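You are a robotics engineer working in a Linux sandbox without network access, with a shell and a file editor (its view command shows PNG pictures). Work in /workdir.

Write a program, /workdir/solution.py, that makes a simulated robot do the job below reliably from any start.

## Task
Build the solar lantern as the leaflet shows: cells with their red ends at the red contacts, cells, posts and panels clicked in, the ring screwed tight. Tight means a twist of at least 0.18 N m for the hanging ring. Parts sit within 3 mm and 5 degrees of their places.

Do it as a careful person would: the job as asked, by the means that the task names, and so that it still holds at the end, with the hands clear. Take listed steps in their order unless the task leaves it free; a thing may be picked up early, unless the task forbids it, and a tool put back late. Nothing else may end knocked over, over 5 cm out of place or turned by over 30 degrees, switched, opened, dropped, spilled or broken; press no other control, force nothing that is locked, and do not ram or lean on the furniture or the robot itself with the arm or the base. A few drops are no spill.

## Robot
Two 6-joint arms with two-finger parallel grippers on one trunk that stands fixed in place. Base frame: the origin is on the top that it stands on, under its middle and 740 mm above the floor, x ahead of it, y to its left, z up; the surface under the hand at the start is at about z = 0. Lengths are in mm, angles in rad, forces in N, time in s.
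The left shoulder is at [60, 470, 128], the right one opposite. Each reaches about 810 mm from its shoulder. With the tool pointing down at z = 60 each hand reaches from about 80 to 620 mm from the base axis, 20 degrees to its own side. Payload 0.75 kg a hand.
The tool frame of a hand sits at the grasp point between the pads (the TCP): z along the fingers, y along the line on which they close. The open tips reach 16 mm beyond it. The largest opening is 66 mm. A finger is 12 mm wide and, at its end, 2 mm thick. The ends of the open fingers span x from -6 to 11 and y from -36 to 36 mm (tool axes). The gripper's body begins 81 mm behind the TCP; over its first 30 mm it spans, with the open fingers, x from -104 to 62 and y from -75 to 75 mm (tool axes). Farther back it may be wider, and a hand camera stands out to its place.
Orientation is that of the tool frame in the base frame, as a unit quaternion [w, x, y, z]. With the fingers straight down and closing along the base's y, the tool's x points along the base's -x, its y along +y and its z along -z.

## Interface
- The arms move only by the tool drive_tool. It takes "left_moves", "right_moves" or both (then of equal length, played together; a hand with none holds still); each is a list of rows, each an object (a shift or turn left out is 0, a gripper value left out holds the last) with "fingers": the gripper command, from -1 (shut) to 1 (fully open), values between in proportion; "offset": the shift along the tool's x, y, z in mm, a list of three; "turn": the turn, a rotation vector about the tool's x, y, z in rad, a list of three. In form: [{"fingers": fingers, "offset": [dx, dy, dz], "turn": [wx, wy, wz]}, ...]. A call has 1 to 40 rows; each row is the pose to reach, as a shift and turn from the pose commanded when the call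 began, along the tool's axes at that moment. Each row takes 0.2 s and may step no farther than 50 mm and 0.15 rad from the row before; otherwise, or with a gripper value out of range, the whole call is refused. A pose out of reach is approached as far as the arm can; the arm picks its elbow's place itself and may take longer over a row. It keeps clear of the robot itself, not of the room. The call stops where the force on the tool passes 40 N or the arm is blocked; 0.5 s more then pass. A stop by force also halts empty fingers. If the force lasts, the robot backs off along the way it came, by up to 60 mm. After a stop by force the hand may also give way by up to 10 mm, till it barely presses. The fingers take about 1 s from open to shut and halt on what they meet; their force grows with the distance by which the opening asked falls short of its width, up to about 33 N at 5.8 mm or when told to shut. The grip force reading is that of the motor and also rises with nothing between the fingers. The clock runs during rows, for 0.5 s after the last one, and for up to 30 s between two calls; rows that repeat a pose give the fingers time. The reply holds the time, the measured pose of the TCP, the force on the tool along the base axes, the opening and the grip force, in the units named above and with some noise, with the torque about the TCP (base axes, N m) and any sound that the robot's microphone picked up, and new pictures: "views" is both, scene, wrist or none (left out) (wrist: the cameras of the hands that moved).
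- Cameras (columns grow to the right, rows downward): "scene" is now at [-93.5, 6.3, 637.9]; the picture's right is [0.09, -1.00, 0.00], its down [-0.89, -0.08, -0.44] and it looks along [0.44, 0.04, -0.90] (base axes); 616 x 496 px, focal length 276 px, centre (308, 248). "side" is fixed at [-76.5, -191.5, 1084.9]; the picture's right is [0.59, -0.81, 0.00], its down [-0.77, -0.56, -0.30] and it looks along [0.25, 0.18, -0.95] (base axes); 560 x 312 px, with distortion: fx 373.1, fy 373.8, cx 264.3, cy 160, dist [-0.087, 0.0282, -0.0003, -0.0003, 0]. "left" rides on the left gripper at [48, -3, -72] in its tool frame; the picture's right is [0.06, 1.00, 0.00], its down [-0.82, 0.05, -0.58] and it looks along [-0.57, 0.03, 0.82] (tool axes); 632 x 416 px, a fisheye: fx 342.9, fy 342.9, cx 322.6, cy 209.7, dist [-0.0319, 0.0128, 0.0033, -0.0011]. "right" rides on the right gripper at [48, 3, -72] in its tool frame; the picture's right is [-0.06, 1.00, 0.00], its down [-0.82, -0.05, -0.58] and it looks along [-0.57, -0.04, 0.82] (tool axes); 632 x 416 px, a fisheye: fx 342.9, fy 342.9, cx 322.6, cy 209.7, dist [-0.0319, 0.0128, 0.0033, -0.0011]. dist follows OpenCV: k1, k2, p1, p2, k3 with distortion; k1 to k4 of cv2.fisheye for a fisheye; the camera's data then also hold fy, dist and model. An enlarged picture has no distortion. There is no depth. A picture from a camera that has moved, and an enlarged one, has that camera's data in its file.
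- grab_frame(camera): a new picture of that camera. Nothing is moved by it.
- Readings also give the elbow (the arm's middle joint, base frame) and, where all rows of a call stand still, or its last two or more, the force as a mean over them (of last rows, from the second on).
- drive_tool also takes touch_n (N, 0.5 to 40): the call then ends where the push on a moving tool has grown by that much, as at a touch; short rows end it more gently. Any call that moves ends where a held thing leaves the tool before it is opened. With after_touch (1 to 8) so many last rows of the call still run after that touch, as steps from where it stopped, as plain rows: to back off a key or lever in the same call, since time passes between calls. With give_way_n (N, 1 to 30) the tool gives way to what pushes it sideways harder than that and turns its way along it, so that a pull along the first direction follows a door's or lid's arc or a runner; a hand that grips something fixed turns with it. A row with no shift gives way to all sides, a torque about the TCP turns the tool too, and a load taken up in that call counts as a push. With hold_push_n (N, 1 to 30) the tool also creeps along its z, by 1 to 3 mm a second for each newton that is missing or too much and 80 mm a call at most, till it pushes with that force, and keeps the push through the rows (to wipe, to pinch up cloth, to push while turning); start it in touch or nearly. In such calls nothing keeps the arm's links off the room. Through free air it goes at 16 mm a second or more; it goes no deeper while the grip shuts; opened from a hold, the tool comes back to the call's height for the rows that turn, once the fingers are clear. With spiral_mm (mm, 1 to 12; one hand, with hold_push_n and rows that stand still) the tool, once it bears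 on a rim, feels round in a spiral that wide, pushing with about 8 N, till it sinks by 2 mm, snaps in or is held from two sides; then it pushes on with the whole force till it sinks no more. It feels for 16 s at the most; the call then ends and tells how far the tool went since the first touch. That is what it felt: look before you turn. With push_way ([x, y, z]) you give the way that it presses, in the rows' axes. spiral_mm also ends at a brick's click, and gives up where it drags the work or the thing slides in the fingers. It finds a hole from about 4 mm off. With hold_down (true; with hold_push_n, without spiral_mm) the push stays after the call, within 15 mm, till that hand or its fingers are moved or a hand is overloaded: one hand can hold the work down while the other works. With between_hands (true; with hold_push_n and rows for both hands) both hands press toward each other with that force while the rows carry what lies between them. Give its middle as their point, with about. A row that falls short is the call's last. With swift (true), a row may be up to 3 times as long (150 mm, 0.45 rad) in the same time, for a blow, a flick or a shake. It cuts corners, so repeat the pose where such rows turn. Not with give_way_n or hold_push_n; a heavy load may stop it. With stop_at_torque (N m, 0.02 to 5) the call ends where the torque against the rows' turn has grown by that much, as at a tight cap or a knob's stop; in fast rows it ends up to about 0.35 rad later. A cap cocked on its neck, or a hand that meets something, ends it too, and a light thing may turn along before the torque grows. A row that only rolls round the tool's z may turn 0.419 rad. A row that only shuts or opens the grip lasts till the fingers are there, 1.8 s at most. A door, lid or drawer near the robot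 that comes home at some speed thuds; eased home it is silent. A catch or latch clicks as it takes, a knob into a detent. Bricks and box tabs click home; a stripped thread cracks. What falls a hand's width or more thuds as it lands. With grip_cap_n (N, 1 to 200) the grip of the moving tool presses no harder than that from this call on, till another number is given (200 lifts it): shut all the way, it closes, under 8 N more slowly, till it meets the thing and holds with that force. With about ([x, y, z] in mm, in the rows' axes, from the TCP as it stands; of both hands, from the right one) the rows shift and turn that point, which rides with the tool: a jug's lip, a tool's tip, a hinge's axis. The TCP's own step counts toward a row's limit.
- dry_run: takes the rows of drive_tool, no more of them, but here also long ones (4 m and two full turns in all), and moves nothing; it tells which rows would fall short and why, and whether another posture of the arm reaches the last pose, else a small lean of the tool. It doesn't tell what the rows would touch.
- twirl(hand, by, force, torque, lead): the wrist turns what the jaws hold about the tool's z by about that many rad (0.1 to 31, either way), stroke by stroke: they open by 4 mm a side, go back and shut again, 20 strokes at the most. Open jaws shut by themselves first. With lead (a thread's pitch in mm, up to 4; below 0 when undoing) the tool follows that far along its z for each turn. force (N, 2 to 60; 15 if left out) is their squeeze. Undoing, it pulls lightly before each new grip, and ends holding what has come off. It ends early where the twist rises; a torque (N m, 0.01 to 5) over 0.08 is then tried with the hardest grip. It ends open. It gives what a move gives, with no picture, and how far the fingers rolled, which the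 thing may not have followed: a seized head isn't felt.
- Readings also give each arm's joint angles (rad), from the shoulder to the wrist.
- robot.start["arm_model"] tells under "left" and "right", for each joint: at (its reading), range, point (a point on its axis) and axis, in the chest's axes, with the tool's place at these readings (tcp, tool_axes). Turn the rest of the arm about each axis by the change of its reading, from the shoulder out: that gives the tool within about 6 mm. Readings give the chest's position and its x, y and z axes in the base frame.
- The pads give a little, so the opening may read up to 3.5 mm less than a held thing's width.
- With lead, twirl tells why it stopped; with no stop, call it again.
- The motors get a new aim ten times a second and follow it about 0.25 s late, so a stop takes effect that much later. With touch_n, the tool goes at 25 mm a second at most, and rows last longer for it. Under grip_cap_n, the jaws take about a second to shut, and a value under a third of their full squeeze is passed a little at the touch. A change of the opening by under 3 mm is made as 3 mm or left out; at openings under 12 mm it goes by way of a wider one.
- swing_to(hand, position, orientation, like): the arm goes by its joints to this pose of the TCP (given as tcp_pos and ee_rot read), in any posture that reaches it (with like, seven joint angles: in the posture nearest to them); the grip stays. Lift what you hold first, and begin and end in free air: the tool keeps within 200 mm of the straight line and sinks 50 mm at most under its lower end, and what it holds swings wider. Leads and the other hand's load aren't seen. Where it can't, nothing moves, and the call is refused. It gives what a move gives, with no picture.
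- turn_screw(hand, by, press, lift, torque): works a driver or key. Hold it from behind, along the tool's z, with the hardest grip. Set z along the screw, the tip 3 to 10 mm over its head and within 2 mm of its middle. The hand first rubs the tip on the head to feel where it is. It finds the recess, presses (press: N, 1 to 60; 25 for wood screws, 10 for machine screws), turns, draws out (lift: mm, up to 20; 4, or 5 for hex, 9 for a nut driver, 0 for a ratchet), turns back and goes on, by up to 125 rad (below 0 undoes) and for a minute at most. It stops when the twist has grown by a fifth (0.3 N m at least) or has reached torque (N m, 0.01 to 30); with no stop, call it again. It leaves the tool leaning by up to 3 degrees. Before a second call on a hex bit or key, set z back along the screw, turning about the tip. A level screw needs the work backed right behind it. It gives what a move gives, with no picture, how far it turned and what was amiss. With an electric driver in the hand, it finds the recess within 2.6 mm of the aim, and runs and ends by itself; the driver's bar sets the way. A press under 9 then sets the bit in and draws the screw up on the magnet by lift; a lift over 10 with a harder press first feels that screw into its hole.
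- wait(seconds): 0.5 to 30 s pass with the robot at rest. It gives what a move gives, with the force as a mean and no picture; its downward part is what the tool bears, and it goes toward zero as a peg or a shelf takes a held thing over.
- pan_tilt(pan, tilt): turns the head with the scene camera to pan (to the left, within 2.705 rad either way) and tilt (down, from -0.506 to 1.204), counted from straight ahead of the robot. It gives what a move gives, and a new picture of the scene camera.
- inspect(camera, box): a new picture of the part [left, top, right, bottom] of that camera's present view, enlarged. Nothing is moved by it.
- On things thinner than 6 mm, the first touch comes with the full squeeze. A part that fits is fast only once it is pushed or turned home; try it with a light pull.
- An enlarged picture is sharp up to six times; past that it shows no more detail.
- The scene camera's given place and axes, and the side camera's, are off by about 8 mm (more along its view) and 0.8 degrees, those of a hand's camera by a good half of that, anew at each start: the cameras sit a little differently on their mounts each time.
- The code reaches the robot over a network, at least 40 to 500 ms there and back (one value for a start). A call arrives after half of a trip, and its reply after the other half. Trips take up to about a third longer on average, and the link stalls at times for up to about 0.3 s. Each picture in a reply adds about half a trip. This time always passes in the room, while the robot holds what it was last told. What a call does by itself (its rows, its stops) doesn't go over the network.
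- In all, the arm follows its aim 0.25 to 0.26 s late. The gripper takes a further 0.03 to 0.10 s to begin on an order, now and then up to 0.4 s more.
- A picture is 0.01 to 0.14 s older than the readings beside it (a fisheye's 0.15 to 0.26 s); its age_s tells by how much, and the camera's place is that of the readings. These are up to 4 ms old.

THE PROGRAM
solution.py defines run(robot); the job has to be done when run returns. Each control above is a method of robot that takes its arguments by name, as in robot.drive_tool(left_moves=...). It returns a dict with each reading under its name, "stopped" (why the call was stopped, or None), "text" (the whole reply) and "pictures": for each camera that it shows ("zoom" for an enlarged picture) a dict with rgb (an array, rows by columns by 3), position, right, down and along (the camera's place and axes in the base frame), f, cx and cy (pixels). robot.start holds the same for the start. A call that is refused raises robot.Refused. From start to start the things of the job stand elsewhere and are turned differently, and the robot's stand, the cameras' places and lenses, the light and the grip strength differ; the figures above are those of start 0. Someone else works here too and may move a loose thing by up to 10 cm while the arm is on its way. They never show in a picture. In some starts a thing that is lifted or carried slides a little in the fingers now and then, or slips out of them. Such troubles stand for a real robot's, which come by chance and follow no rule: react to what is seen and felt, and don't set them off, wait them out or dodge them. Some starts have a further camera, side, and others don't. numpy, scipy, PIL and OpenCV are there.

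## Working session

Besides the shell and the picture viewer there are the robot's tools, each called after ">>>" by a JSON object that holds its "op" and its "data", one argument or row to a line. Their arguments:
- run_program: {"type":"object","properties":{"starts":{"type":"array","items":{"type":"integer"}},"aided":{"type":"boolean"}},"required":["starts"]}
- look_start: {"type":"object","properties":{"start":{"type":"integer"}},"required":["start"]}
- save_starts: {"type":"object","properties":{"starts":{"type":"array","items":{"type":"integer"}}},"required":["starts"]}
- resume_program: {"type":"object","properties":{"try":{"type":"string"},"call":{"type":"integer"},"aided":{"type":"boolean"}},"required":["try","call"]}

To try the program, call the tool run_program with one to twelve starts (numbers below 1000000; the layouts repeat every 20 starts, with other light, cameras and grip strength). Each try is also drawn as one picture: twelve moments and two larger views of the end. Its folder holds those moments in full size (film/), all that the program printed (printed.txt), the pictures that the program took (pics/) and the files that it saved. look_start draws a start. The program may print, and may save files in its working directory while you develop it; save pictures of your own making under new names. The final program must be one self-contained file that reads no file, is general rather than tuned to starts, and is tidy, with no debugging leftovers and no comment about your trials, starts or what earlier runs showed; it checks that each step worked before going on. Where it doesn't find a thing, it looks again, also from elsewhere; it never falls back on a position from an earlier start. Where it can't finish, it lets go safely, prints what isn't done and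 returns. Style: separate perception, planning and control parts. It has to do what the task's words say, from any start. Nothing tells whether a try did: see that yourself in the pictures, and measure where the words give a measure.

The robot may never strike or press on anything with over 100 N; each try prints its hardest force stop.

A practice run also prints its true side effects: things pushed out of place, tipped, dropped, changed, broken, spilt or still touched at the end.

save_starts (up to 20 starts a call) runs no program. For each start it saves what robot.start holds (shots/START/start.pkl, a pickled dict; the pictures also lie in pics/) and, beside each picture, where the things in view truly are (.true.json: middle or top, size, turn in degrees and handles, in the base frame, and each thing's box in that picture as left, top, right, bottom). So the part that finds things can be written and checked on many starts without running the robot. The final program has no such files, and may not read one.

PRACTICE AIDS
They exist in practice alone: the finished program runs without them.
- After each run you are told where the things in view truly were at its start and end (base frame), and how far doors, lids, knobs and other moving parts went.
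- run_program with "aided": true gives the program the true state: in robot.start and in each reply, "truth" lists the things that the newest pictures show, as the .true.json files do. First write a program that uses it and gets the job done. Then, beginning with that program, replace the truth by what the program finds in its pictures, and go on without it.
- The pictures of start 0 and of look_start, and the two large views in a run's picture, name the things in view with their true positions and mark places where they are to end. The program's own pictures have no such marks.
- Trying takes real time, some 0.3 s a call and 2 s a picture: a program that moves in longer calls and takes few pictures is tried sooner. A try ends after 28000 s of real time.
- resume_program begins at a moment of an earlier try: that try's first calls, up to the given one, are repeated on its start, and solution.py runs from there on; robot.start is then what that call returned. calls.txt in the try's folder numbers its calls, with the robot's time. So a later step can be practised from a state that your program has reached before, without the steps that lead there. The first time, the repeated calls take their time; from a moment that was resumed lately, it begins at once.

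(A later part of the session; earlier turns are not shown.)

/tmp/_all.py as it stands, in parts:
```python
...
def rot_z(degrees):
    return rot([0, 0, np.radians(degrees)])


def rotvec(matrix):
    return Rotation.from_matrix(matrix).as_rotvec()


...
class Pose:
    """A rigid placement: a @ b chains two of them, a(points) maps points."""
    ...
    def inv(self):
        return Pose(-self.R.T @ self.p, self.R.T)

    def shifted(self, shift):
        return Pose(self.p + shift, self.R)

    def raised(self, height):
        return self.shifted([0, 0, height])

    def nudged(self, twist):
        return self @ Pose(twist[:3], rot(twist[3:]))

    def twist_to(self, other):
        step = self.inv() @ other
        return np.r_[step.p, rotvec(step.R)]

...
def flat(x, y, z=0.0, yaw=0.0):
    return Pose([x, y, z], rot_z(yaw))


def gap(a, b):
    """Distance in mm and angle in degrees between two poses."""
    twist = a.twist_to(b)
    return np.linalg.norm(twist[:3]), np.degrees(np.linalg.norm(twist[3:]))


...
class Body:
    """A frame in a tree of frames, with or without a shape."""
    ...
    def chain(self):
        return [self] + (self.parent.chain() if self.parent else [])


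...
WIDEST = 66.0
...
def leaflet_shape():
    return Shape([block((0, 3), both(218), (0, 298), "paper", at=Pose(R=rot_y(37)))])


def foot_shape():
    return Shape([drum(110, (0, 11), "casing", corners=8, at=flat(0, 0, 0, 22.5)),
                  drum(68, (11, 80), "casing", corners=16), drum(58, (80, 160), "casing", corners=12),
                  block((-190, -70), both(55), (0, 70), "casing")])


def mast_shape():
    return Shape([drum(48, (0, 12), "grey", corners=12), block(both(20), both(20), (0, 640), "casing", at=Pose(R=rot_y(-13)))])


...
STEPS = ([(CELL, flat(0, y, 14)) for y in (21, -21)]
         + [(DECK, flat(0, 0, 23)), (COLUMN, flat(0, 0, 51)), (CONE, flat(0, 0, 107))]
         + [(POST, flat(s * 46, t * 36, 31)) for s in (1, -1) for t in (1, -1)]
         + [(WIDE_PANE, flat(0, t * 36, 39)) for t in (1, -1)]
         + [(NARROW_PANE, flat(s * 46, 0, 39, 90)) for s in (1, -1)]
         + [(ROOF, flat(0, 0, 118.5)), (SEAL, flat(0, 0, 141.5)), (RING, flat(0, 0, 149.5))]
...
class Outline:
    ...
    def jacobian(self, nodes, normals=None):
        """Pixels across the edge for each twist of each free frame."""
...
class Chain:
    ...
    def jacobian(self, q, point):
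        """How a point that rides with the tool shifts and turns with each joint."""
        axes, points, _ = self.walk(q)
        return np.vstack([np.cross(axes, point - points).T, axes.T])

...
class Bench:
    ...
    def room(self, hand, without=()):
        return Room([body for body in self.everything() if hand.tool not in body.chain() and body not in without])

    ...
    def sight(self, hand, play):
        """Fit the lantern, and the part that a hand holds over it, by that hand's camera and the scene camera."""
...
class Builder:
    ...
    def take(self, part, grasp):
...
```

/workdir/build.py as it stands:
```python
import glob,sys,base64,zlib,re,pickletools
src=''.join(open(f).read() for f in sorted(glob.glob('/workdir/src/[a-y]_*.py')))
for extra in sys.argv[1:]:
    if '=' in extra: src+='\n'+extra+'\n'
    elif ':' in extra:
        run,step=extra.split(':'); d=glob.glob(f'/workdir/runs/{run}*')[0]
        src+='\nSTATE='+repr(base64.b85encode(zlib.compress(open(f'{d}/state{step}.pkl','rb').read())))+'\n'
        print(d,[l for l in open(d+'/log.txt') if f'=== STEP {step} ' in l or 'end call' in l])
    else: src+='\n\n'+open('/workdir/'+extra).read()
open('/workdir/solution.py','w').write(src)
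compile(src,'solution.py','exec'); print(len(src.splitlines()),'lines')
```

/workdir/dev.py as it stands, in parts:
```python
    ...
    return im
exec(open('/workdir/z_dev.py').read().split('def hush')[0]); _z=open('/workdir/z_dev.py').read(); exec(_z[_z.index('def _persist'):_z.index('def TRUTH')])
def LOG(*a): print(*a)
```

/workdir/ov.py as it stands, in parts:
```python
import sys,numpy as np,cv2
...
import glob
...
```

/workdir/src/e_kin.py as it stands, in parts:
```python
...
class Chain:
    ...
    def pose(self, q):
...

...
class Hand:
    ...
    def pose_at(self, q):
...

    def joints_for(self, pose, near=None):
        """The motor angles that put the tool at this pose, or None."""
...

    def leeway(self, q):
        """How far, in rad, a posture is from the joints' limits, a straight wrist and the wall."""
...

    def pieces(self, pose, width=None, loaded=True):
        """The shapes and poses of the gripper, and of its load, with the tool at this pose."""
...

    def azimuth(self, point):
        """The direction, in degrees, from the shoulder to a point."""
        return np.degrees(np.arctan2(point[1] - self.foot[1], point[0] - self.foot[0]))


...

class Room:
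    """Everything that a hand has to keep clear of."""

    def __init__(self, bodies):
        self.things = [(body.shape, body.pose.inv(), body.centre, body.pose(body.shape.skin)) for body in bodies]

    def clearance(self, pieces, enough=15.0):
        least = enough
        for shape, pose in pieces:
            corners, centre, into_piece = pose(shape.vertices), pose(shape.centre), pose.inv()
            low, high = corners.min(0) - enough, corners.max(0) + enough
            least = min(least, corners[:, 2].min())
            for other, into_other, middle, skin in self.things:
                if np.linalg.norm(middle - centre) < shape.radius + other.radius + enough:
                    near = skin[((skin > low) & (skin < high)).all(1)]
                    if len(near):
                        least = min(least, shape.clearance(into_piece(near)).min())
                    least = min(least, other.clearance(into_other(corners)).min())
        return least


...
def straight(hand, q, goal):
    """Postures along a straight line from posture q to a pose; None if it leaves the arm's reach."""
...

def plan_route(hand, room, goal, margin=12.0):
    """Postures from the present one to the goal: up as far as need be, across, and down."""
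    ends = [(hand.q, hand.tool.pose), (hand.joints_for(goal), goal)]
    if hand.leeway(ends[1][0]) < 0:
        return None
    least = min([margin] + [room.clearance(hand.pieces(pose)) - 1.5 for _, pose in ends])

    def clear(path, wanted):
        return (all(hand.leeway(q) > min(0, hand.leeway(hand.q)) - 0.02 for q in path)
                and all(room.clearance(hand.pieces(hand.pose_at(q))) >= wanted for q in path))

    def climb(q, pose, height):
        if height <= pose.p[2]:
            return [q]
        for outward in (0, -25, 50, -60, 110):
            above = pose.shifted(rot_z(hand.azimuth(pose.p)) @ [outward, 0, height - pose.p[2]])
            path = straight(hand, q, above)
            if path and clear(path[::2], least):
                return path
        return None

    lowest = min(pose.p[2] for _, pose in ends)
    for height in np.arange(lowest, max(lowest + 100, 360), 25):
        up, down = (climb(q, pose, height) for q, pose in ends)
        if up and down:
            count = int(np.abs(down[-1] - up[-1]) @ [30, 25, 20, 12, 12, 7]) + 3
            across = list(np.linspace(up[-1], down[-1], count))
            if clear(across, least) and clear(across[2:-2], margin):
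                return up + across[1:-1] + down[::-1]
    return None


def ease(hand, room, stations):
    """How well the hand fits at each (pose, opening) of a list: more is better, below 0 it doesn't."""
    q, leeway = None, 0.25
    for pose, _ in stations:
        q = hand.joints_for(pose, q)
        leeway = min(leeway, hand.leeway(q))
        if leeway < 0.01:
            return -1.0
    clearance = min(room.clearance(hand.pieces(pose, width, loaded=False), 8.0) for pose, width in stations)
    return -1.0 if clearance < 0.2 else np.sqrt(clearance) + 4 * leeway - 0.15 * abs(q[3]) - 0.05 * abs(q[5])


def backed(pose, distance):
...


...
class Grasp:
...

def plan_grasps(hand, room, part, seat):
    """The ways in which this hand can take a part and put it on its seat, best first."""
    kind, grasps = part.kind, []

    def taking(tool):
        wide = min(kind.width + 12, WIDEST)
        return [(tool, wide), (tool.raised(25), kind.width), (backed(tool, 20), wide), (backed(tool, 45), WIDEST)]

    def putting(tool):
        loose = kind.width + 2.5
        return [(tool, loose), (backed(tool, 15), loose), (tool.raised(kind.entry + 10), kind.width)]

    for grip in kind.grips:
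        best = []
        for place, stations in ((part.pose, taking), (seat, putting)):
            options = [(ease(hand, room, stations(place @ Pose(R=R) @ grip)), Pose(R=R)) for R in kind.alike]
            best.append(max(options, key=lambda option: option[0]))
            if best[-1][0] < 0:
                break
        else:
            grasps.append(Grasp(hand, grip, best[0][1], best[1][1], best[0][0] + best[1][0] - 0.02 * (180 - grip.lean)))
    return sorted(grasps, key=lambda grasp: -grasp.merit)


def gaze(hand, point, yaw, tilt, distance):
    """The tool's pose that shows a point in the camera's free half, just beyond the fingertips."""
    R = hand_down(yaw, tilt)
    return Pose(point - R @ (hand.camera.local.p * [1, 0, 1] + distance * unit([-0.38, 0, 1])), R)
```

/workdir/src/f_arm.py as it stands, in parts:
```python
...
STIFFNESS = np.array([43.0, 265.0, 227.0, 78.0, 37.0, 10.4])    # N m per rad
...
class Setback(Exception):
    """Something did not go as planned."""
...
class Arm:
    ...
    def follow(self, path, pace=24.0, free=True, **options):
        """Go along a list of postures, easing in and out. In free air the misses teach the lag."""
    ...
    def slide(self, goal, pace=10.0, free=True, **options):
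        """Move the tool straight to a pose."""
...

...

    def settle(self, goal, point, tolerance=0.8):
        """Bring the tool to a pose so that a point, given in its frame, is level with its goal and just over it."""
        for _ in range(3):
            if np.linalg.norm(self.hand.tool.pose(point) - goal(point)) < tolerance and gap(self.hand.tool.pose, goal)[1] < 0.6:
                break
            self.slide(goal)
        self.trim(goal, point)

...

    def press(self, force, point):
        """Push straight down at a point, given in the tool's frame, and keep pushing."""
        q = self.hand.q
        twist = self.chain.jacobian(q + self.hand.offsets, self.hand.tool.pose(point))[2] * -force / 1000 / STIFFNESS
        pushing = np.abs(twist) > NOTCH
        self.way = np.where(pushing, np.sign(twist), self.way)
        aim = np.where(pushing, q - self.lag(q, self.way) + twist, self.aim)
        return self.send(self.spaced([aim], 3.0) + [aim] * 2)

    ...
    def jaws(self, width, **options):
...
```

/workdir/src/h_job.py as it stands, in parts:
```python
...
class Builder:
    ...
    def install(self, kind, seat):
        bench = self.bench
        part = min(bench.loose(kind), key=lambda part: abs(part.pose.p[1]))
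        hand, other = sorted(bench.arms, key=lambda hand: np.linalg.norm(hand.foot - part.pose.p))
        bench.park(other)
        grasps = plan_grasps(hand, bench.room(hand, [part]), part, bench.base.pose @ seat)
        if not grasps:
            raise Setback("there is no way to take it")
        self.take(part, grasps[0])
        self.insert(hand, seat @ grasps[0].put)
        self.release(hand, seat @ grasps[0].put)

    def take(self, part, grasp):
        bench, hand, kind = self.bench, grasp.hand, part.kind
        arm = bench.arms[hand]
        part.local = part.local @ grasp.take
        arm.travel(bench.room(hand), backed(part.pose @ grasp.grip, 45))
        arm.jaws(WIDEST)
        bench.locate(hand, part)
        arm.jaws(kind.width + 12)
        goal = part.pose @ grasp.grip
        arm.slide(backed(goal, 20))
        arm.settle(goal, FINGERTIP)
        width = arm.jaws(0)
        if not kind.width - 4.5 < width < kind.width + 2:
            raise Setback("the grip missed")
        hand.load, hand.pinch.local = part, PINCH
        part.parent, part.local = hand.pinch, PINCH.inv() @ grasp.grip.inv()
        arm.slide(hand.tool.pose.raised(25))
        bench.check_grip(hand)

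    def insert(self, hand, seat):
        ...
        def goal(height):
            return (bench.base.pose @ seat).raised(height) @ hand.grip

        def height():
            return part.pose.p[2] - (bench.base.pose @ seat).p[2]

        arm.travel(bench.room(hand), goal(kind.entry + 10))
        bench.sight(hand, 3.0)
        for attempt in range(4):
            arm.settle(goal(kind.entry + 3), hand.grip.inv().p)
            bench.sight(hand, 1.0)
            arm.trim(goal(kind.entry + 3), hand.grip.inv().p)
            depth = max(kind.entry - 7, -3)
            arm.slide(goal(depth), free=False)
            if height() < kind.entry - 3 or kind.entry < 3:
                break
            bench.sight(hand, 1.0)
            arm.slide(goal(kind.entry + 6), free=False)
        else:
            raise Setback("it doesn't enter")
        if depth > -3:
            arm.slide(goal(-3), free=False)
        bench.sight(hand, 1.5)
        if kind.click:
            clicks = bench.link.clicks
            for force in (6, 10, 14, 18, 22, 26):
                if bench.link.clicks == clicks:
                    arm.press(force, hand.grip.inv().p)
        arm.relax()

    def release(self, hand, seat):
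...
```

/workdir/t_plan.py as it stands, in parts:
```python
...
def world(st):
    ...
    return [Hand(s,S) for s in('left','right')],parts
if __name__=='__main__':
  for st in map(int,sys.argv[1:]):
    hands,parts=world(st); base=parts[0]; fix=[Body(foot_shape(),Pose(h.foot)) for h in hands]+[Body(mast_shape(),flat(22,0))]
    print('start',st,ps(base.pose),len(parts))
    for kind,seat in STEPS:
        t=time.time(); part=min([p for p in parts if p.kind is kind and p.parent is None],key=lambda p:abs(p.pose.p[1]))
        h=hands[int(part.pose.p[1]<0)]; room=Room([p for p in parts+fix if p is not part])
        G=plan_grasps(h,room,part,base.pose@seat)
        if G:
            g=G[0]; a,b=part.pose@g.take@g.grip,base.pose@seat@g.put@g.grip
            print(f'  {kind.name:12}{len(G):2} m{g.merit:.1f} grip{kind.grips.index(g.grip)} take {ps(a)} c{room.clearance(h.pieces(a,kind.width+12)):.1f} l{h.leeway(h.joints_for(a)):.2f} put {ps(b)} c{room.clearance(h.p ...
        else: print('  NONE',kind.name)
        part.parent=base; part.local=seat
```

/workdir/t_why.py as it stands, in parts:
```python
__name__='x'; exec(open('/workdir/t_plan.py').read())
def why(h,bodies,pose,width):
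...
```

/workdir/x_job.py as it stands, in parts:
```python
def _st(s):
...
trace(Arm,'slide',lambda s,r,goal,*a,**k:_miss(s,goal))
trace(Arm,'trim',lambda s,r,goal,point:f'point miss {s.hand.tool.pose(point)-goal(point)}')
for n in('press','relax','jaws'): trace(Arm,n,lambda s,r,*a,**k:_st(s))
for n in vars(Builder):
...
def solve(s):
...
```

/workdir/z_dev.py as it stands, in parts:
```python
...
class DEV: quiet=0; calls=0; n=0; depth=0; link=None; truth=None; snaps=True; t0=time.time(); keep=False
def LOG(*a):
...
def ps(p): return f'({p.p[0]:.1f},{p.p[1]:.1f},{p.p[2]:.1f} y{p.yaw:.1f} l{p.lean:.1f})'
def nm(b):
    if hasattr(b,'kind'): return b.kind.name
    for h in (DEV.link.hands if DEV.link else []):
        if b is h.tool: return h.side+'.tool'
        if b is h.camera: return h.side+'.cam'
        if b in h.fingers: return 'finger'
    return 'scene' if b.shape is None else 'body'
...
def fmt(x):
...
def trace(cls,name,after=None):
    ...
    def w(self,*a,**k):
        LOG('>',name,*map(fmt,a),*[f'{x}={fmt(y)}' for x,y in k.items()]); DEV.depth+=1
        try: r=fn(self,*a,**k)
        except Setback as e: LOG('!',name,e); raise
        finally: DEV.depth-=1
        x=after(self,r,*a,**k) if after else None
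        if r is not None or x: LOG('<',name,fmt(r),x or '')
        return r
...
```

```bash
cd /workdir && python3 - <<'EOF'
s=open('src/e_kin.py').read()
i=s.index('def plan_route'); j=s.index('def ease')
s=s[:i]+'''def plan_route(hand, room, goal, margin=12.0):
    """Postures from the present one to the goal: up as far as need be, across, and down."""
    ends = [hand.q, hand.joints_for(goal)]
    if hand.leeway(ends[1]) < 0:
        return None
    poses = [hand.pose_at(q) for q in ends]
    least = min([margin] + [room.clearance(hand.pieces(pose)) - 1.5 for pose in poses])

    def clear(path, wanted):
        return (all(hand.leeway(q) > min(0, hand.leeway(hand.q)) - 0.02 for q in path)
                and all(room.clearance(hand.pieces(hand.pose_at(q))) >= wanted for q in path))

    def climb(q, pose, height):
        for aside in SIDESTEPS:
            above = pose.shifted(rot_z(hand.azimuth(pose.p)) @ aside).raised(max(0, height - pose.p[2]))
            if clear([hand.joints_for(above, q)], margin):
                path = straight(hand, q, above)
                if path and clear(path[1:-1], least):
                    return path
        return None

    lowest = min(pose.p[2] for pose in poses)
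    for height in np.arange(lowest, max(lowest + 100, 360), 25):
        up = climb(ends[0], poses[0], height)
        down = up and climb(ends[1], poses[1], height)
        if down:
            count = int(np.abs(down[-1] - up[-1]) @ [30, 25, 20, 12, 12, 7]) + 3
            across = list(np.linspace(up[-1], down[-1], count))
            if clear(across, margin - 1):
                return up + across[1:-1] + down[::-1]
    return None


'''+s[j:]
s=s.replace('''

class Room:''','''
SIDESTEPS = [np.zeros(3)] + [rot_z(a) @ [r, 0, 0] for r in (25, 55, 110) for a in (180, 0, 120, -120, 60, -60)]


class Room:''')
s=s.replace('''    def azimuth(self, point):''','''    def imagined(self, pose, width, part=None, grip=None):
        """A copy of this hand at another pose, to plan with."""
        ghost = copy.copy(self)
        ghost.q, ghost.width = self.joints_for(pose), width
        ghost.pinch, ghost.load = Body(), part and Body(part.shape, grip.inv())
        return ghost

    def azimuth(self, point):''')
i=s.index('def plan_grasps'); j=s.index('def gaze')
s=s[:i]+'''def plan_grasps(hand, room, part, seat):
    """The ways in which this hand can take a part and put it on its seat, best first."""
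    kind, grasps = part.kind, []

    def taking(tool):
        wide = min(kind.width + 12, WIDEST)
        return [(tool, wide), (tool.raised(25), kind.width), (backed(tool, 20), wide), (backed(tool, 45), WIDEST)]

    def putting(tool):
        loose = kind.width + 2.5
        return [(tool, loose), (backed(tool, 15), loose), (backed(tool, 40), loose), (tool.raised(kind.entry + 10), kind.width)]

    for grip in kind.grips:
        best = []
        for place, stations in ((part.pose, taking), (seat, putting)):
            options = [(ease(hand, room, stations(place @ Pose(R=R) @ grip)), Pose(R=R)) for R in kind.alike]
            best.append(max(options, key=lambda option: option[0]))
            if best[-1][0] < 0:
                break
        else:
            grasps.append(Grasp(hand, grip, best[0][1], best[1][1], best[0][0] + best[1][0] - 0.02 * (180 - grip.lean)))
    for grasp in sorted(grasps, key=lambda grasp: -grasp.merit):
        laden = hand.imagined((part.pose @ grasp.take @ grasp.grip).raised(25), kind.width, part, grasp.grip)
        if plan_route(laden, room, (seat @ grasp.put @ grasp.grip).raised(kind.entry + 10)):
            yield grasp


'''+s[j:]
open('src/e_kin.py','w').write(s)
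s=open('t_plan.py').read()
s=s[:s.index("if __name__")]+'''if __name__=='__main__':
  for st in map(int,sys.argv[1:]):
    hands,parts=world(st); base=parts[0]; fix=[Body(foot_shape(),Pose(h.foot)) for h in hands]+[Body(mast_shape(),flat(22,0)),Body(leaflet_shape(),flat(345,0))]
    out=[]; t=time.time()
    for kind,seat in STEPS:
        part=min([p for p in parts if p.kind is kind and p.parent is None],key=lambda p:abs(p.pose.p[1]))
        h=hands[int(part.pose.p[1]<0)]; room=Room([p for p in parts+fix if p is not part])
        g=next(plan_grasps(h,room,part,base.pose@seat),None)
        if g:
            a,b=part.pose@g.take@g.grip,base.pose@seat@g.put@g.grip
            out.append(f'{kind.name[:3]}{kind.grips.index(g.grip)}/{180-b.lean:.0f}')
        else: out.append('NONE-'+kind.name[:3])
        part.parent=base; part.local=seat
    print(st,ps(base.pose),' '.join(out),f'{time.time()-t:.0f}s')
'''
open('t_plan.py','w').write(s)
EOF
(python3 t_plan.py 0 1 2 3 4 5 6 7 8 9 > /tmp/a.txt &  python3 t_plan.py 10 11 12 13 14 15 16 17 18 19 > /tmp/b.txt; wait); cat /tmp/a.txt /tmp/b.txt
```

```text
0 (192.0,-27.0,0.0 y-71.0 l0.0) cel3/23 NONE-cel dec10/21 LED0/0 mir1/12 pos0/0 pos1/12 pos0/0 pos0/0 wid3/15 wid3/15 NONE-nar nar0/0 roo15/0 sea1/15 rin1/20 sol9/10 sol8/10 7s
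1 (227.0,-4.0,0.0 y-77.0 l0.0) cel3/23 NONE-cel dec4/21 LED0/0 mir1/12 pos0/0 pos0/0 pos0/0 pos0/0 wid0/0 wid0/0 NONE-nar nar0/0 roo15/0 sea1/15 rin1/20 sol9/10 sol8/10 6s
2 (216.0,5.0,0.0 y-110.0 l0.0) cel3/23 cel2/23 dec7/21 LED0/0 mir1/12 pos0/0 pos0/0 pos0/0 pos0/0 wid0/0 wid0/0 nar0/0 nar0/0 roo0/0 sea1/15 NONE-rin sol9/10 sol9/10 8s
3 (207.0,27.0,0.0 y-92.0 l0.0) cel3/23 cel2/23 dec1/21 LED0/0 mir1/12 pos0/0 pos0/0 pos0/0 pos0/0 wid0/0 wid0/0 nar0/0 nar0/0 roo15/0 sea1/15 rin1/20 sol9/10 sol8/10 9s
4 (201.0,-4.0,0.0 y-90.0 l0.0) cel3/23 NONE-cel dec4/21 LED0/0 mir1/12 pos0/0 pos0/0 pos0/0 pos0/0 wid0/0 wid0/0 nar3/0 nar0/0 roo15/0 sea1/15 rin1/20 sol9/10 sol8/10 8s
5 (196.0,21.0,0.0 y-101.0 l0.0) cel3/23 cel2/23 dec1/21 LED0/0 mir1/12 pos0/0 pos0/0 pos0/0 pos0/0 wid0/0 wid0/0 nar0/0 nar0/0 roo15/0 sea1/15 NONE-rin sol9/10 sol9/10 9s
6 (217.0,59.0,0.0 y-81.0 l0.0) cel3/23 cel2/23 dec4/21 LED1/12 mir1/12 pos0/0 pos0/0 pos0/0 pos0/0 wid0/0 wid0/0 nar0/0 nar0/0 roo17/12 sea1/15 rin1/20 sol9/10 sol8/10 9s
7 (212.0,-13.0,0.0 y-73.0 l0.0) cel3/23 NONE-cel dec4/21 LED0/0 mir1/12 pos0/0 pos0/0 pos0/0 pos0/0 wid0/0 wid0/0 NONE-nar nar0/0 roo15/0 sea1/15 rin1/20 sol9/10 sol8/10 6s
8 (219.0,30.0,0.0 y-106.0 l0.0) cel3/23 cel2/23 dec1/21 LED0/0 mir1/12 pos0/0 pos0/0 pos0/0 pos0/0 wid0/0 wid0/0 nar0/0 nar0/0 roo15/0 sea1/15 NONE-rin sol9/10 sol9/10 8s
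9 (212.0,-13.0,0.0 y-76.0 l0.0) cel3/23 NONE-cel dec4/21 LED0/0 mir1/12 pos0/0 pos0/0 pos0/0 pos0/0 wid0/0 wid0/0 NONE-nar nar0/0 roo15/0 sea1/15 rin1/20 sol9/10 sol8/10 6s
10 (219.0,53.0,0.0 y-53.0 l0.0) cel2/23 cel2/23 dec4/21 LED1/12 mir1/12 pos0/0 pos0/0 pos0/0 pos0/0 wid0/0 wid0/0 nar0/0 nar0/0 roo17/12 sea1/15 rin1/20 sol9/10 sol8/10 8s
11 (214.0,-15.0,0.0 y-100.0 l0.0) cel3/23 cel1/23 dec1/21 LED0/0 mir1/12 pos2/12 pos0/0 pos0/0 pos0/0 wid3/15 wid0/0 nar2/15 nar0/0 roo15/0 sea1/15 rin1/20 sol9/10 sol9/10 7s
12 (235.0,43.0,0.0 y-105.0 l0.0) cel3/23 cel2/23 dec1/21 LED1/12 mir1/12 pos0/0 pos0/0 pos0/0 pos0/0 wid0/0 wid0/0 nar0/0 nar0/0 roo15/0 sea1/15 NONE-rin sol9/10 sol9/10 9s
13 (201.0,8.0,0.0 y-106.0 l0.0) cel3/23 cel2/23 dec1/21 LED0/0 mir1/12 pos0/0 pos0/0 pos0/0 pos0/0 wid0/0 wid0/0 nar0/0 nar0/0 roo15/0 sea1/15 NONE-rin sol9/10 sol9/10 8s
14 (211.0,7.0,0.0 y-71.0 l0.0) cel3/23 NONE-cel dec4/21 LED0/0 mir1/12 pos0/0 pos0/0 pos0/0 pos0/0 wid0/0 wid0/0 nar3/0 nar0/0 roo15/0 sea1/15 rin1/20 sol9/10 sol8/10 6s
15 (192.0,44.0,0.0 y-107.0 l0.0) cel2/23 cel2/23 dec7/21 LED2/12 mir1/12 pos0/0 pos0/0 pos0/0 pos0/0 wid0/0 wid0/0 nar0/0 nar0/0 roo0/0 sea1/15 NONE-rin sol9/10 sol9/10 7s
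16 (233.0,6.0,0.0 y-106.0 l0.0) cel3/23 cel2/23 dec1/21 LED0/0 mir1/12 pos0/0 pos0/0 pos0/0 pos0/0 wid3/15 wid0/0 nar3/0 nar0/0 roo15/0 sea1/15 NONE-rin sol9/10 sol9/10 6s
17 (205.0,-22.0,0.0 y-93.0 l0.0) cel3/23 NONE-cel dec1/21 LED0/0 mir1/12 pos2/12 pos0/0 pos0/0 pos0/0 wid3/15 wid0/0 nar5/15 nar0/0 roo15/0 sea1/15 rin1/20 sol9/10 sol4/20 6s
18 (218.0,17.0,0.0 y-72.0 l0.0) cel3/23 NONE-cel dec4/21 LED0/0 mir1/12 pos0/0 pos0/0 pos0/0 pos0/0 wid0/0 wid0/0 nar0/0 nar0/0 roo15/0 sea1/15 rin1/20 sol9/10 sol8/10 9s
19 (215.0,23.0,0.0 y-89.0 l0.0) cel3/23 cel2/23 dec4/21 LED0/0 mir1/12 pos0/0 pos0/0 pos0/0 pos0/0 wid0/0 wid0/0 nar0/0 nar0/0 roo15/0 sea1/15 rin1/20 sol9/10 sol8/10 9s
```

```bash
cd /workdir && python3 - <<'EOF'
s=open('src/f_arm.py').read()
i=s.index('    def settle'); j=s.index('    def press')
s=s[:i]+'''    def settle(self, goal, point, tolerance=1.3):
        """Bring the tool to a pose, judged at a point that is given in its frame."""
        for _ in range(3):
            if np.linalg.norm(self.hand.tool.pose(point) - goal(point)) < tolerance and gap(self.hand.tool.pose, goal)[1] < 0.7:
                break
            self.slide(goal)

    def motion(self, point):
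        """How a point, given in the tool's frame, shifts and turns with each joint."""
        return self.chain.jacobian(self.hand.q + self.hand.offsets, self.hand.tool.pose(point))

    def trim(self, goal, point):
        """Aim with the wrist's finer steps, so that a dip takes the point to its goal. Returns how far it shifted."""
        start = self.hand.tool.pose(point)
        for _ in range(4):
            pose, J = self.hand.tool.pose, self.motion(point)
            miss = np.r_[goal(point) - pose(point), rotvec(goal.R @ pose.R.T)[2]]
            step = np.linalg.solve(J[[0, 1, 2, 5]][:, [1, 3, 4, 5]], miss)
            if np.linalg.norm(J[:2, 3:] @ step[1:]) < 0.2 and abs(step[3]) < 0.005:
                break
            self.follow([self.hand.q, self.hand.q + np.r_[0, 0, 0, np.clip(step[1:], -0.03, 0.03)]])
        return np.linalg.norm(self.hand.tool.pose(point) - start)

    def dip(self, depth, point, free=False):
        """Lower a point by the shoulder alone, which takes it along a path that can be foreseen."""
        q = self.hand.q
        return self.follow([q, q - np.eye(6)[1] * depth / self.motion(point)[2, 1]], 3.0, free)

'''+s[j:]
s=s.replace('''        q = self.hand.q
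        twist = self.chain.jacobian(q + self.hand.offsets, self.hand.tool.pose(point))[2] * -force / 1000 / STIFFNESS''','''        q = self.hand.q
        twist = self.motion(point)[2] * -force / 1000 / STIFFNESS''')
open('src/f_arm.py','w').write(s)
s=open('src/h_job.py').read()
s=s.replace('''        grasps = plan_grasps(hand, bench.room(hand, [part]), part, bench.base.pose @ seat)
        if not grasps:
            raise Setback("there is no way to take it")
        self.take(part, grasps[0])
        self.insert(hand, seat @ grasps[0].put)
        self.release(hand, seat @ grasps[0].put)
''','''        grasp = next(plan_grasps(hand, bench.room(hand, [part]), part, bench.base.pose @ seat), None)
        if not grasp:
            raise Setback("there is no way to take it")
        self.take(part, grasp)
        self.insert(hand, seat @ grasp.put)
        self.release(hand, seat @ grasp.put)
''')
s=s.replace('''        width = arm.jaws(0)
''','''        grip = grasp.grip.nudged(goal.twist_to(hand.tool.pose) * [1, 0, 1, 0, 1, 0])
        width = arm.jaws(0)
''').replace("PINCH.inv() @ grasp.grip.inv()","PINCH.inv() @ grip.inv()")
i=s.index("        for attempt in range(4):"); j=s.index("        if depth > -3:")
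s=s[:i]+'''        arm.settle(goal(kind.entry + 3), hand.grip.inv().p)
        depth = max(kind.entry - 5, -3)
        for attempt in range(5):
            for _ in range(3):
                bench.sight(hand, 1.0)
                if arm.trim(goal(kind.entry), hand.grip.inv().p) < 0.6:
                    break
            arm.dip(height() - depth, hand.grip.inv().p)
            if height() < kind.entry - 2.5 or kind.entry < 3:
                break
            bench.sight(hand, 1.0)
            arm.dip(height() - kind.entry - 3, hand.grip.inv().p)
        else:
            raise Setback("it doesn't enter")
'''+s[j:]
open('src/h_job.py','w').write(s)
s=open('z_dev.py').read()
s=s.replace("for n in('press','relax','jaws')","for n in('press','relax','jaws','dip')")
s=s.replace("f'point miss {s.hand.tool.pose(point)-goal(point)}')","f'point miss {s.hand.tool.pose(point)-goal(point)} '+_st(s))")
s=s.replace("        if b is h.camera: return h.side+'.cam'","        if b is h.camera: return h.side+'.cam'\n        if b is h.pinch: return 'pinch'")
s=s.replace('''        LOG('>',name,*map(fmt,a),*[f'{x}={fmt(y)}' for x,y in k.items()]); DEV.depth+=1''','''        head=' '.join([name,*[fmt(x) for x in a if not isinstance(x,np.ndarray)]])
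        if cls is not Arm: LOG('>',head)
        DEV.depth+=1''').replace("LOG('<',name,fmt(r),x or '')","LOG('<',head if cls is Arm else name,'' if r is None else fmt(r),x or '')")
open('z_dev.py','w').write(s)
EOF
python3 build.py z_dev.py x_job.py STOP=15
```

```text
1751 lines
```

>>> {"op": "run_program", "data": {
  "starts": [3,6],
  "aided": true
}}

```text
start 3: the program ran to its end; ended at 265 s after 161 calls; force stops 0; side effects: ln cell0 is still touched; picture: runs/012_start3/film.png
truly, at the start (base frame, mm): lantern base middle [207.0, 27.0, 80.0], turned -92.0 degrees; lantern deck middle [105.0, -210.0, 22.0], turned -90.0 degrees; led column middle [255.0, -330.0, 36.0], turned -90.0 degrees; mirror cone middle [195.0, -330.0, 15.0], turned -90.0 degrees; wide frosted pane middle [208.0, 331.0, 50.0], turned -91.0 degrees; narrow frosted pane middle [207.0, 221.0, 50.0], turned -91.0 degrees; wide frosted pane middle [268.0, 330.0, 50.0], turned -91.0 degrees; narrow frosted pane middle [267.0, 220.0, 50.0], turned -91.0 degrees; lantern roof middle [230.0, -210.0, 20.0], turned -90.0 degrees; red seal middle [130.0, -330.0, 12.0], turned -90.0 degrees; lantern cell middle [47.0, 333.0, 20.0], turned -91.0 degrees; lantern cell middle [45.0, 223.0, 20.0], turned -91.0 degrees; corner post middle [127.0, 352.0, 55.0], turned -91.0 degrees; corner post middle [126.0, 302.0, 55.0], turned -91.0 degrees; corner post middle [126.0, 252.0, 55.0], turned -91.0 degrees; corner post middle [125.0, 202.0, 55.0], turned -91.0 degrees
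truly, at the end (base frame, mm): lantern base middle [209.0, 26.0, 80.0], turned -93.0 degrees; lantern deck middle [105.0, -210.0, 22.0], turned -90.0 degrees; led column middle [255.0, -330.0, 36.0], turned -90.0 degrees; mirror cone middle [195.0, -330.0, 15.0], turned -90.0 degrees; wide frosted pane middle [208.0, 331.0, 50.0], turned -91.0 degrees; narrow frosted pane middle [207.0, 221.0, 50.0], turned -91.0 degrees; wide frosted pane middle [268.0, 330.0, 50.0], turned -91.0 degrees; narrow frosted pane middle [267.0, 220.0, 50.0], turned -91.0 degrees; lantern roof middle [230.0, -210.0, 20.0], turned -90.0 degrees; red seal middle [130.0, -330.0, 12.0], turned -90.0 degrees; lantern cell middle [47.0, 333.0, 39.0], turned -92.0 degrees; lantern cell middle [231.0, 25.0, 15.0], turned -93.0 degrees; corner post middle [127.0, 352.0, 55.0], turned -91.0 degrees; corner post middle [126.0, 302.0, 55.0], turned -91.0 degrees; corner post middle [126.0, 252.0, 55.0], turned -91.0 degrees; corner post middle [125.0, 202.0, 55.0], turned -91.0 degrees
step 1 there is no free route

start 6: the program ran to its end; ended at 310 s after 159 calls; force stops 0; side effects: ln cell0 is still touched; picture: runs/012_start6/film.png
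truly, at the start (base frame, mm): lantern base middle [217.0, 59.0, 80.0], turned -81.0 degrees; lantern deck middle [105.0, -210.0, 22.0], turned -90.0 degrees; led column middle [255.0, -330.0, 36.0], turned -90.0 degrees; mirror cone middle [195.0, -330.0, 15.0], turned -90.0 degrees; wide frosted pane middle [204.0, 338.0, 50.0], turned -90.0 degrees; narrow frosted pane middle [203.0, 228.0, 50.0], turned -90.0 degrees; wide frosted pane middle [264.0, 338.0, 50.0], turned -90.0 degrees; narrow frosted pane middle [263.0, 228.0, 50.0], turned -90.0 degrees; lantern roof middle [230.0, -210.0, 20.0], turned -90.0 degrees; red seal middle [130.0, -330.0, 12.0], turned -90.0 degrees; lantern cell middle [42.0, 338.0, 20.0], turned -90.0 degrees; lantern cell middle [42.0, 228.0, 20.0], turned -90.0 degrees; corner post middle [122.0, 358.0, 55.0], turned -90.0 degrees; corner post middle [122.0, 308.0, 55.0], turned -90.0 degrees; corner post middle [122.0, 258.0, 55.0], turned -90.0 degrees; corner post middle [122.0, 208.0, 55.0], turned -90.0 degrees
truly, at the end (base frame, mm): lantern base middle [217.0, 58.0, 80.0], turned -81.0 degrees; lantern deck middle [105.0, -210.0, 22.0], turned -90.0 degrees; led column middle [255.0, -330.0, 36.0], turned -90.0 degrees; mirror cone middle [195.0, -330.0, 15.0], turned -90.0 degrees; wide frosted pane middle [204.0, 338.0, 50.0], turned -90.0 degrees; narrow frosted pane middle [203.0, 228.0, 50.0], turned -90.0 degrees; wide frosted pane middle [264.0, 338.0, 50.0], turned -90.0 degrees; narrow frosted pane middle [263.0, 228.0, 50.0], turned -90.0 degrees; lantern roof middle [230.0, -210.0, 20.0], turned -90.0 degrees; red seal middle [130.0, -330.0, 12.0], turned -90.0 degrees; lantern cell middle [43.0, 337.0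, 38.0], turned -92.0 degrees; lantern cell middle [239.0, 62.0, 15.0], turned -81.0 degrees; corner post middle [122.0, 358.0, 55.0], turned -90.0 degrees; corner post middle [122.0, 308.0, 55.0], turned -90.0 degrees; corner post middle [122.0, 258.0, 55.0], turned -90.0 degrees; corner post middle [122.0, 208.0, 55.0], turned -90.0 degrees
step 1 there is no free route
```

```bash
cd /workdir && sed -n '/STEP 0/,$p' runs/012_start3/log.txt | cut -c1-230; sed -n '/> insert/,/STEP 1/p' runs/012_start6/log.txt | cut -c1-200 | head -40
```

```text
[92 157s] === STEP 0 call 92 real 101
[92 157s] > install cell (0.0,21.0,14.0 y0.0 l0.0)
[92 157s]  > take cell Grasp
[93 175s]   < travel Room (38.0,255.0,73.3 y87.1 l155.3)  miss [-1.96  0.11 -0.09][-0.17  0.01 -0.14] F[0.5 0.4 2.2] w66.1
[94 176s]   < jaws 66.00 66.10 F[0.  1.8 1.2] w66.1
[96 177s]   refine [55] cell 0.92/283 ; cell 0.2 -0.2 0.4 |-0.2 2.6 0.3
[97 178s]   < jaws 30 30.00 F[0.  0.5 2.3] w30.0
[98 180s]   < slide (39.0,243.1,52.0 y87.6 l157.9)  miss [ 0.36 -0.98  0.58][-0.22  0.01  0.1 ] F[0.6 4.1 0. ] w30.0
[99 182s]   < slide (40.0,235.6,33.4 y87.6 l157.9)  miss [-0.71 -0.46  0.34][-0.1  -0.3   0.07] F[-0.3 -0.2  3.1] w30.0
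[100 183s]   < jaws 0 16.70 F[-0.4  0.3  4.4] w16.7
[101 185s]   < slide (39.9,235.5,58.5 y87.8 l158.0)  miss [ 1.71  0.52 -1.14][-0.04 -0.03  0.34] F[ 0.5 -1.2 -5.7] w16.7
[103 186s]   refine [56] cell 0.87/317 ; pinch -1.0 -0.1 -0.5 |-0.0 -0.3 -0.4
[103 186s]  > insert left (0.0,21.0,14.0 y0.0 l4.0)
[104 195s]   < travel Room (225.5,39.4,50.5 y88.9 l156.9)  miss [2.74 2.09 0.19][-0.15 -0.02  0.21] F[-0.1  0.1  2.9] w16.7 load(-2.2,23.7,38.2 y0.2 l4.0)
[107 196s]   refine [57, 58] base 0.77/1782, cell 0.73/192 ; base 0.5 0.2 0.6 |-0.1 0.2 -0.0; pinch 0.1 0.0 -0.0 |0.0 -0.0 0.1; scene 0.7 0.1 -0.2 |0.0 -0.0 0.0
[108 199s]   < slide (225.7,38.8,44.1 y89.0 l157.1)  miss [ 1.86 -0.14  0.28][0.18 0.06 0.15] F[-2.3  6.4  0.3] w16.7 load(-0.0,22.9,31.2 y0.1 l4.1)
[109 200s]   < slide (225.7,38.8,44.1 y89.0 l157.1)  miss [ 1.07 -1.46  0.97][-0.41 -0.05 -0.06] F[ 3.8 -8.5 -2.3] w16.7 load(1.4,22.1,32.1 y-0.1 l4.0)
[110 201s]   < slide (225.7,38.8,44.1 y89.0 l157.1)  miss [-0.95  0.43 -0.39][-0.16  0.34 -0.15] F[ 4.1 -7.8 -3.1] w16.7 load(-0.4,19.9,30.7 y-0.1 l4.3)
[113 202s]   refine [59, 60] base 0.78/1729, cell 0.73/170 ; base 0.3 -0.2 0.4 |-0.1 0.0 0.0; pinch -0.1 0.0 0.2 |0.0 -0.1 -0.0; scene 1.0 0.4 -0.1 |0.0 -0.0 0.0
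[117 207s]   < trim (225.5,38.7,41.0 y89.0 l157.0) 5.02 point miss [ 2.24 -2.61  4.95]
[120 209s]   refine [61, 62] base 0.76/1722, cell 0.73/181 ; base -0.2 0.1 0.4 |-0.1 0.0 -0.0; pinch 0.1 -0.0 -0.2 |0.0 0.2 0.0; scene 0.9 0.2 -0.1 |0.0 -0.0 0.0
[124 214s]   < trim (225.6,38.8,40.9 y89.0 l156.9) 3.48 point miss [-0.3   0.07  4.56]
[127 215s]   refine [63, 64] base 0.78/1755, cell 0.75/176 ; base 0.2 -0.0 0.5 |-0.1 0.1 -0.0; pinch -0.0 0.0 0.0 |-0.0 -0.0 -0.0; scene 1.1 0.2 -0.1 |0.0 -0.0 0.0
[131 220s]   < trim (225.6,38.5,41.0 y89.0 l157.0) 1.73 point miss [ 0.95 -1.27  5.54]
[133 224s]   < slide (225.6,38.5,24.0 y89.0 l157.0)  miss [ 0.55 -1.66  5.41][-0.16 -0.17 -0.01] F[-2.   4.  11.2] w16.7 load(1.7,21.6,16.4 y-0.0 l3.8)
[136 225s]   refine [65, 66] base 0.78/1559, cell 0.67/136 ; base 1.3 0.4 0.3 |-0.1 0.1 -0.3; pinch 0.1 -0.0 -0.4 |0.1 -1.5 0.3; scene 1.1 0.4 0.1 |-0.0 -0.0 0.1
[137 227s]   < press 6  F[-0.5 -0.7  6.7] w16.7 load(-0.4,21.5,16.8 y0.1 l4.2)
[138 229s]   < press 10  F[-0.4 -0.3 11. ] w16.7 load(-0.3,21.2,16.6 y-0.1 l4.4)
[139 231s]   < press 14  F[ 0.6 -2.2 12.9] w16.7 load(-0.5,21.1,16.5 y-0.1 l4.5)
[140 232s]   < press 18  F[ 0.3 -2.3 14.8] w16.7 load(-0.5,21.0,16.3 y-0.1 l4.9)
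[141 234s]    CALL drive_tool None ['heard: snap']
[141 234s]   < press 22  F[ 4.9 -8.9 18.5] w16.7 load(-0.3,20.7,15.2 y-0.1 l5.0)
[142 236s]   < press 26  F[ 3.6 -5.  21.8] w16.7 load(-0.6,20.5,14.8 y0.0 l5.3)
[143 238s]   < relax  F[-1.7  4.4  0.3] w16.7 load(-0.7,20.6,15.0 y-0.2 l5.3)
[143 238s]  > release left (0.0,21.0,14.0 y0.0 l4.0)
[144 239s]   < jaws 20.50 20.90 F[-1.  -1.6 -0.8] w20.9 load(2.0,20.7,15.9 y-0.1 l5.1)
[145 242s]   < slide (229.6,50.7,64.6 y89.0 l156.4)  miss [ 0.64 -2.42  1.26][-0.4  -0.24 -0.57] F[ 3.2 -8.4 -2.4] w20.5
[146 243s]   < jaws 43 42.60 F[ 3.  -3.8 -2.4] w42.6
[149 244s]   refine [67, 68] base 0.82/1822, cell 0.68/131 ; base -0.9 1.0 0.3 |-0.0 0.1 -0.3; cell -0.2 -0.2 -0.0 |-0.7 -0.8 -0.5
[149 244s] truth: cell [-5.6  -0.81 -0.49] y-0.4
[149 244s] === STEP 1 call 149 real 149
[149 244s] > install cell (0.0,-21.0,14.0 y0.0 l0.0)
[149 244s]  > take cell Grasp
[150 251s]   < travel Room (38.5,296.7,73.3 y90.3 l158.1)  miss [-0.46  0.67  0.16][ 0.39  0.2  -0.47] F[ 0.1 -0.4  3.1] w42.6
[151 252s]   < jaws 66.00 65.70 F[ 1.  -0.7  2.2] w65.7
[153 254s]   refine [69] cell 0.99/268 ; cell -0.6 -0.5 0.0 |0.0 -0.1 0.1
[154 255s]   < jaws 30 29.60 F[ 0.6 -2.2 -0.4] w29.6
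[155 257s]   < slide (39.7,306.5,50.1 y90.4 l158.1)  miss [ 0.37  0.13 -0.31][0.01 0.16 0.02] F[-0.3 -1.7  1.6] w29.6
[156 259s]   < slide (41.1,313.8,31.6 y90.4 l158.1)  miss [-0.22 -0.64  1.19][-0.08  0.19  0.08] F[ 0.1 -0.9  2.5] w29.6
[157 260s]   < slide (41.1,313.8,31.6 y90.4 l158.1)  miss [ 0.21  0.68 -0.49][ 0.17 -0.24  0.1 ] F[ 0.6 -2.1  1.4] w29.6
[158 261s]   < jaws 0 16.70 F[ 0.9 -3.   1.8] w16.7
[159 263s]   < slide (41.4,314.5,55.9 y90.6 l157.9)  miss [-0.65  1.32 -0.73][ 0.33  0.26 -0.19] F[ -1.1  -0.9 -11.2] w16.7
[161 264s]   refine [70] cell 0.78/200 ; pinch 0.1 0.1 2.3 |0.1 -19.7 -0.9
[161 264s]  > insert left (0.0,-21.0,14.0 y0.0 l0.0)
[161 264s]    ! travel there is no free route
[161 264s]   ! insert there is no free route
[161 264s]  ! install there is no free route
[161 264s] end call 161 real 158
[101 214s]  > insert left (0.0,21.0,14.0 y0.0 l4.0)
[102 224s]   < travel Room (242.4,74.2,50.5 y100.6 l156.9)  miss [1.36 0.42 1.92][-0.12  0.15  0.36] F[-0.5 -1.7  3. ] w16.6 load(-0.2,22.5,39.9 y0.4 l4.2)
[105 225s]   refine [55, 56] base 0.66/1541, cell 0.69/186 ; base 0.3 0.3 0.8 |-0.1 0.1 0.0; pinch 0.2 -0.0 -0.4 |0.0 0.4 0.1; scene 0.5 -0.6 0.1 |0.0 -0.0 0.0
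[106 228s]   < slide (242.8,73.7,44.0 y100.8 l156.7)  miss [1.04 1.48 0.13][-0.2  -0.07  0.21] F[ 0.6 -0.1  3.1] w16.6 load(-1.3,22.3,31.2 y0.2 l4.0)
[107 230s]   < slide (242.8,73.7,44.0 y100.8 l156.7)  miss [ 0.67  1.32 -1.32][ 0.28  0.11 -0.01] F[-3.9  7.2  0. ] w16.6 load(-1.3,21.8,29.6 y-0.0 l4.1)
[108 231s]   < slide (242.8,73.7,44.0 y100.8 l156.7)  miss [0.76 1.23 1.83][-0.03 -0.15 -0.29] F[ 0.7  0.2 -5.3] w16.6 load(-1.1,21.9,32.8 y-0.3 l3.9)
[111 233s]   refine [57, 58] base 0.69/1676, cell 0.75/182 ; base -0.2 -0.1 0.3 |-0.1 0.1 -0.0; pinch -0.2 0.0 0.5 |0.0 -0.4 0.1; scene 0.4 -0.3 0.3 |-0.0 -0.0 0.0
[115 240s]   < trim (242.6,74.1,40.9 y100.9 l157.0) 3.53 point miss [ 0.66 -1.95  7.98]
[118 241s]   refine [59, 60] base 0.65/1497, cell 0.66/165 ; base 0.2 -0.2 0.5 |-0.1 0.1 -0.0; pinch 0.1 0.0 -0.4 |-0.0 0.3 -0.1; scene 0.6 -0.2 0.0 |-0.0 -0.0 0.0
[122 248s]   < trim (242.5,73.6,40.8 y100.8 l156.8) 1.07 point miss [ 1.04 -1.59  9.29]
[125 249s]   refine [61, 62] base 0.67/1521, cell 0.69/178 ; base -0.1 0.2 0.7 |-0.1 0.2 0.1; pinch -0.0 0.0 0.1 |-0.0 -0.1 0.0; scene 0.6 -0.5 0.2 |-0.0 -0.0 -0.0
[129 256s]   < trim (242.7,73.8,41.0 y101.0 l156.9) 0.74 point miss [ 1.   -1.85  9.94]
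[131 261s]   < slide (242.7,73.8,24.0 y101.0 l156.9)  miss [ 0.48 -1.31  4.82][-0.3  -0.05 -0.47] F[-0.5  4.8 13.7] w16.6 load(1.4,21.2,15.9 y-0.5 l4.0)
[134 262s]   refine [63, 64] base 0.71/1611, cell 0.67/132 ; base 1.1 0.1 0.5 |-0.1 0.1 -0.4; pinch 0.1 -0.0 -0.4 |0.1 -1.8 0.3; scene 0.4 -0.5 0.3 |0.0 -0.0 0.0
[135 265s]   < press 6  F[1.1 1.2 7. ] w16.6 load(0.2,21.1,16.8 y-0.3 l4.5)
[136 267s]   < press 10  F[ 2.6 -3.2 12. ] w16.6 load(-0.0,21.1,16.8 y-0.3 l4.5)
[137 269s]   < press 14  F[ 4.8 -4.7 15.8] w16.6 load(-0.1,21.2,16.8 y-0.1 l4.6)
[138 271s]   < press 18  F[ 2.9 -2.9 14.4] w16.6 load(-0.3,21.1,16.7 y-0.2 l4.6)
[139 273s]    CALL drive_tool None ['heard: snap']
[139 273s]   < press 22  F[ 5.1 -5.3 16.7] w16.6 load(-0.8,20.9,15.1 y0.2 l4.8)
[140 275s]   < press 26  F[ 6.4 -7.4 22.1] w16.6 load(-1.0,20.9,15.1 y0.2 l5.0)
[141 278s]   < relax  F[-1.9 -0.7 -0.5] w16.6 load(-0.6,20.5,14.9 y0.4 l5.0)
[141 278s]  > release left (0.0,21.0,14.0 y0.0 l4.0)
[142 279s]   < jaws 20.50 20.80 F[ 0.2 -0.8 -1. ] w20.8 load(-0.4,20.3,15.2 y0.2 l5.0)
[143 282s]   < slide (243.1,88.4,64.2 y101.3 l157.0)  miss [ 0.4  -1.54  2.55][-0.43  0.06 -0.14] F[ 3.6 -6.4 -2.8] w20.8
[144 284s]   < jaws 43 42.60 F[-1.5  2.2 -0.8] w42.6
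[147 285s]   refine [65, 66] base 0.77/1943, cell 0.72/152 ; base -0.9 -0.3 0.1 |0.0 0.2 -0.2; cell -0.1 -0.1 -0.1 |-0.4 -0.8 -0.3
[147 285s] truth: cell [ 4.9  -1.86 -0.49] y-0.8
[147 285s] === STEP 1 call 147 real 160
[159 310s]  > insert left (0.0,-21.0,14.0 y0.0 l0.0)
[159 310s]    ! travel there is no free route
[159 310s]   ! insert there is no free route
[159 310s]  ! install there is no free route
[159 310s] end call 159 real 168
```

```bash
cd /workdir && sed -n '/STEP 1/,$p' runs/012_start6/log.txt | cut -c1-200; sed -n '/def insert/,/def release/p' src/h_job.py; grep -n dip z_dev.py; python3 ov.py 012_start3 56 57 65 67 69 70 c3 s0.7
```

```text
[147 285s] === STEP 1 call 147 real 160
[147 285s] > install cell (0.0,-21.0,14.0 y0.0 l0.0)
[147 285s]  > take cell Grasp
[148 293s]   < travel Room (45.7,301.5,73.0 y90.8 l157.4)  miss [-0.42 -0.32  0.61][-0.02 -0.35  0.1 ] F[ 1.  -0.4  3.3] w42.6
[149 295s]   < jaws 66.00 65.60 F[-0.1 -0.4  3.6] w65.6
[151 296s]   refine [67] cell 0.99/339 ; cell 0.2 -0.5 0.3 |-0.3 -0.5 0.3
[152 298s]   < jaws 30 29.80 F[-0.5 -2.8  1.9] w29.8
[153 301s]   < slide (47.2,311.0,50.4 y90.9 l158.0)  miss [-1.38 -0.42  0.41][ 0.23  0.3  -0.06] F[-0.7 -0.8  2.9] w29.8
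[154 303s]   < slide (48.5,318.4,31.9 y90.9 l158.0)  miss [-0.11  1.15 -1.03][ 0.13 -0.13  0.48] F[ 0.9 -3.2  1.6] w29.8
[155 304s]   < slide (48.5,318.4,31.9 y90.9 l158.0)  miss [0.09 1.15 0.16][ 0.3   0.15 -0.13] F[-0.8  1.2 -4.4] w29.8
[156 306s]   < jaws 0 16.60 F[-0.2 -0.1 -0.9] w16.6
[157 308s]   < slide (48.6,319.1,57.6 y90.7 l157.9)  miss [-0.49  0.45 -1.37][-0.01  0.08  0.1 ] F[ 0.7  0.8 -8.7] w16.6
[159 310s]   refine [68] cell 0.76/233 ; pinch 0.2 0.5 4.8 |-0.0 -19.0 -1.2
[159 310s]  > insert left (0.0,-21.0,14.0 y0.0 l0.0)
[159 310s]    ! travel there is no free route
[159 310s]   ! insert there is no free route
[159 310s]  ! install there is no free route
[159 310s] end call 159 real 168
    def insert(self, hand, seat):
        bench, arm, part = self.bench, self.bench.arms[hand], hand.load
        kind = part.kind

        def goal(height):
            return (bench.base.pose @ seat).raised(height) @ hand.grip

        def height():
            return part.pose.p[2] - (bench.base.pose @ seat).p[2]

        arm.travel(bench.room(hand), goal(kind.entry + 10))
        bench.sight(hand, 3.0)
        arm.settle(goal(kind.entry + 3), hand.grip.inv().p)
        depth = max(kind.entry - 5, -3)
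        for attempt in range(5):
            for _ in range(3):
                bench.sight(hand, 1.0)
                if arm.trim(goal(kind.entry), hand.grip.inv().p) < 0.6:
                    break
            arm.dip(height() - depth, hand.grip.inv().p)
            if height() < kind.entry - 2.5 or kind.entry < 3:
                break
            bench.sight(hand, 1.0)
            arm.dip(height() - kind.entry - 3, hand.grip.inv().p)
        else:
            raise Setback("it doesn't enter")
        if depth > -3:
            arm.slide(goal(-3), free=False)
        bench.sight(hand, 1.5)
        if kind.click:
            clicks = bench.link.clicks
            for force in (6, 10, 14, 18, 22, 26):
                if bench.link.clicks == clicks:
                    arm.press(force, hand.grip.inv().p)
        arm.relax()

    def release(self, hand, seat):
```

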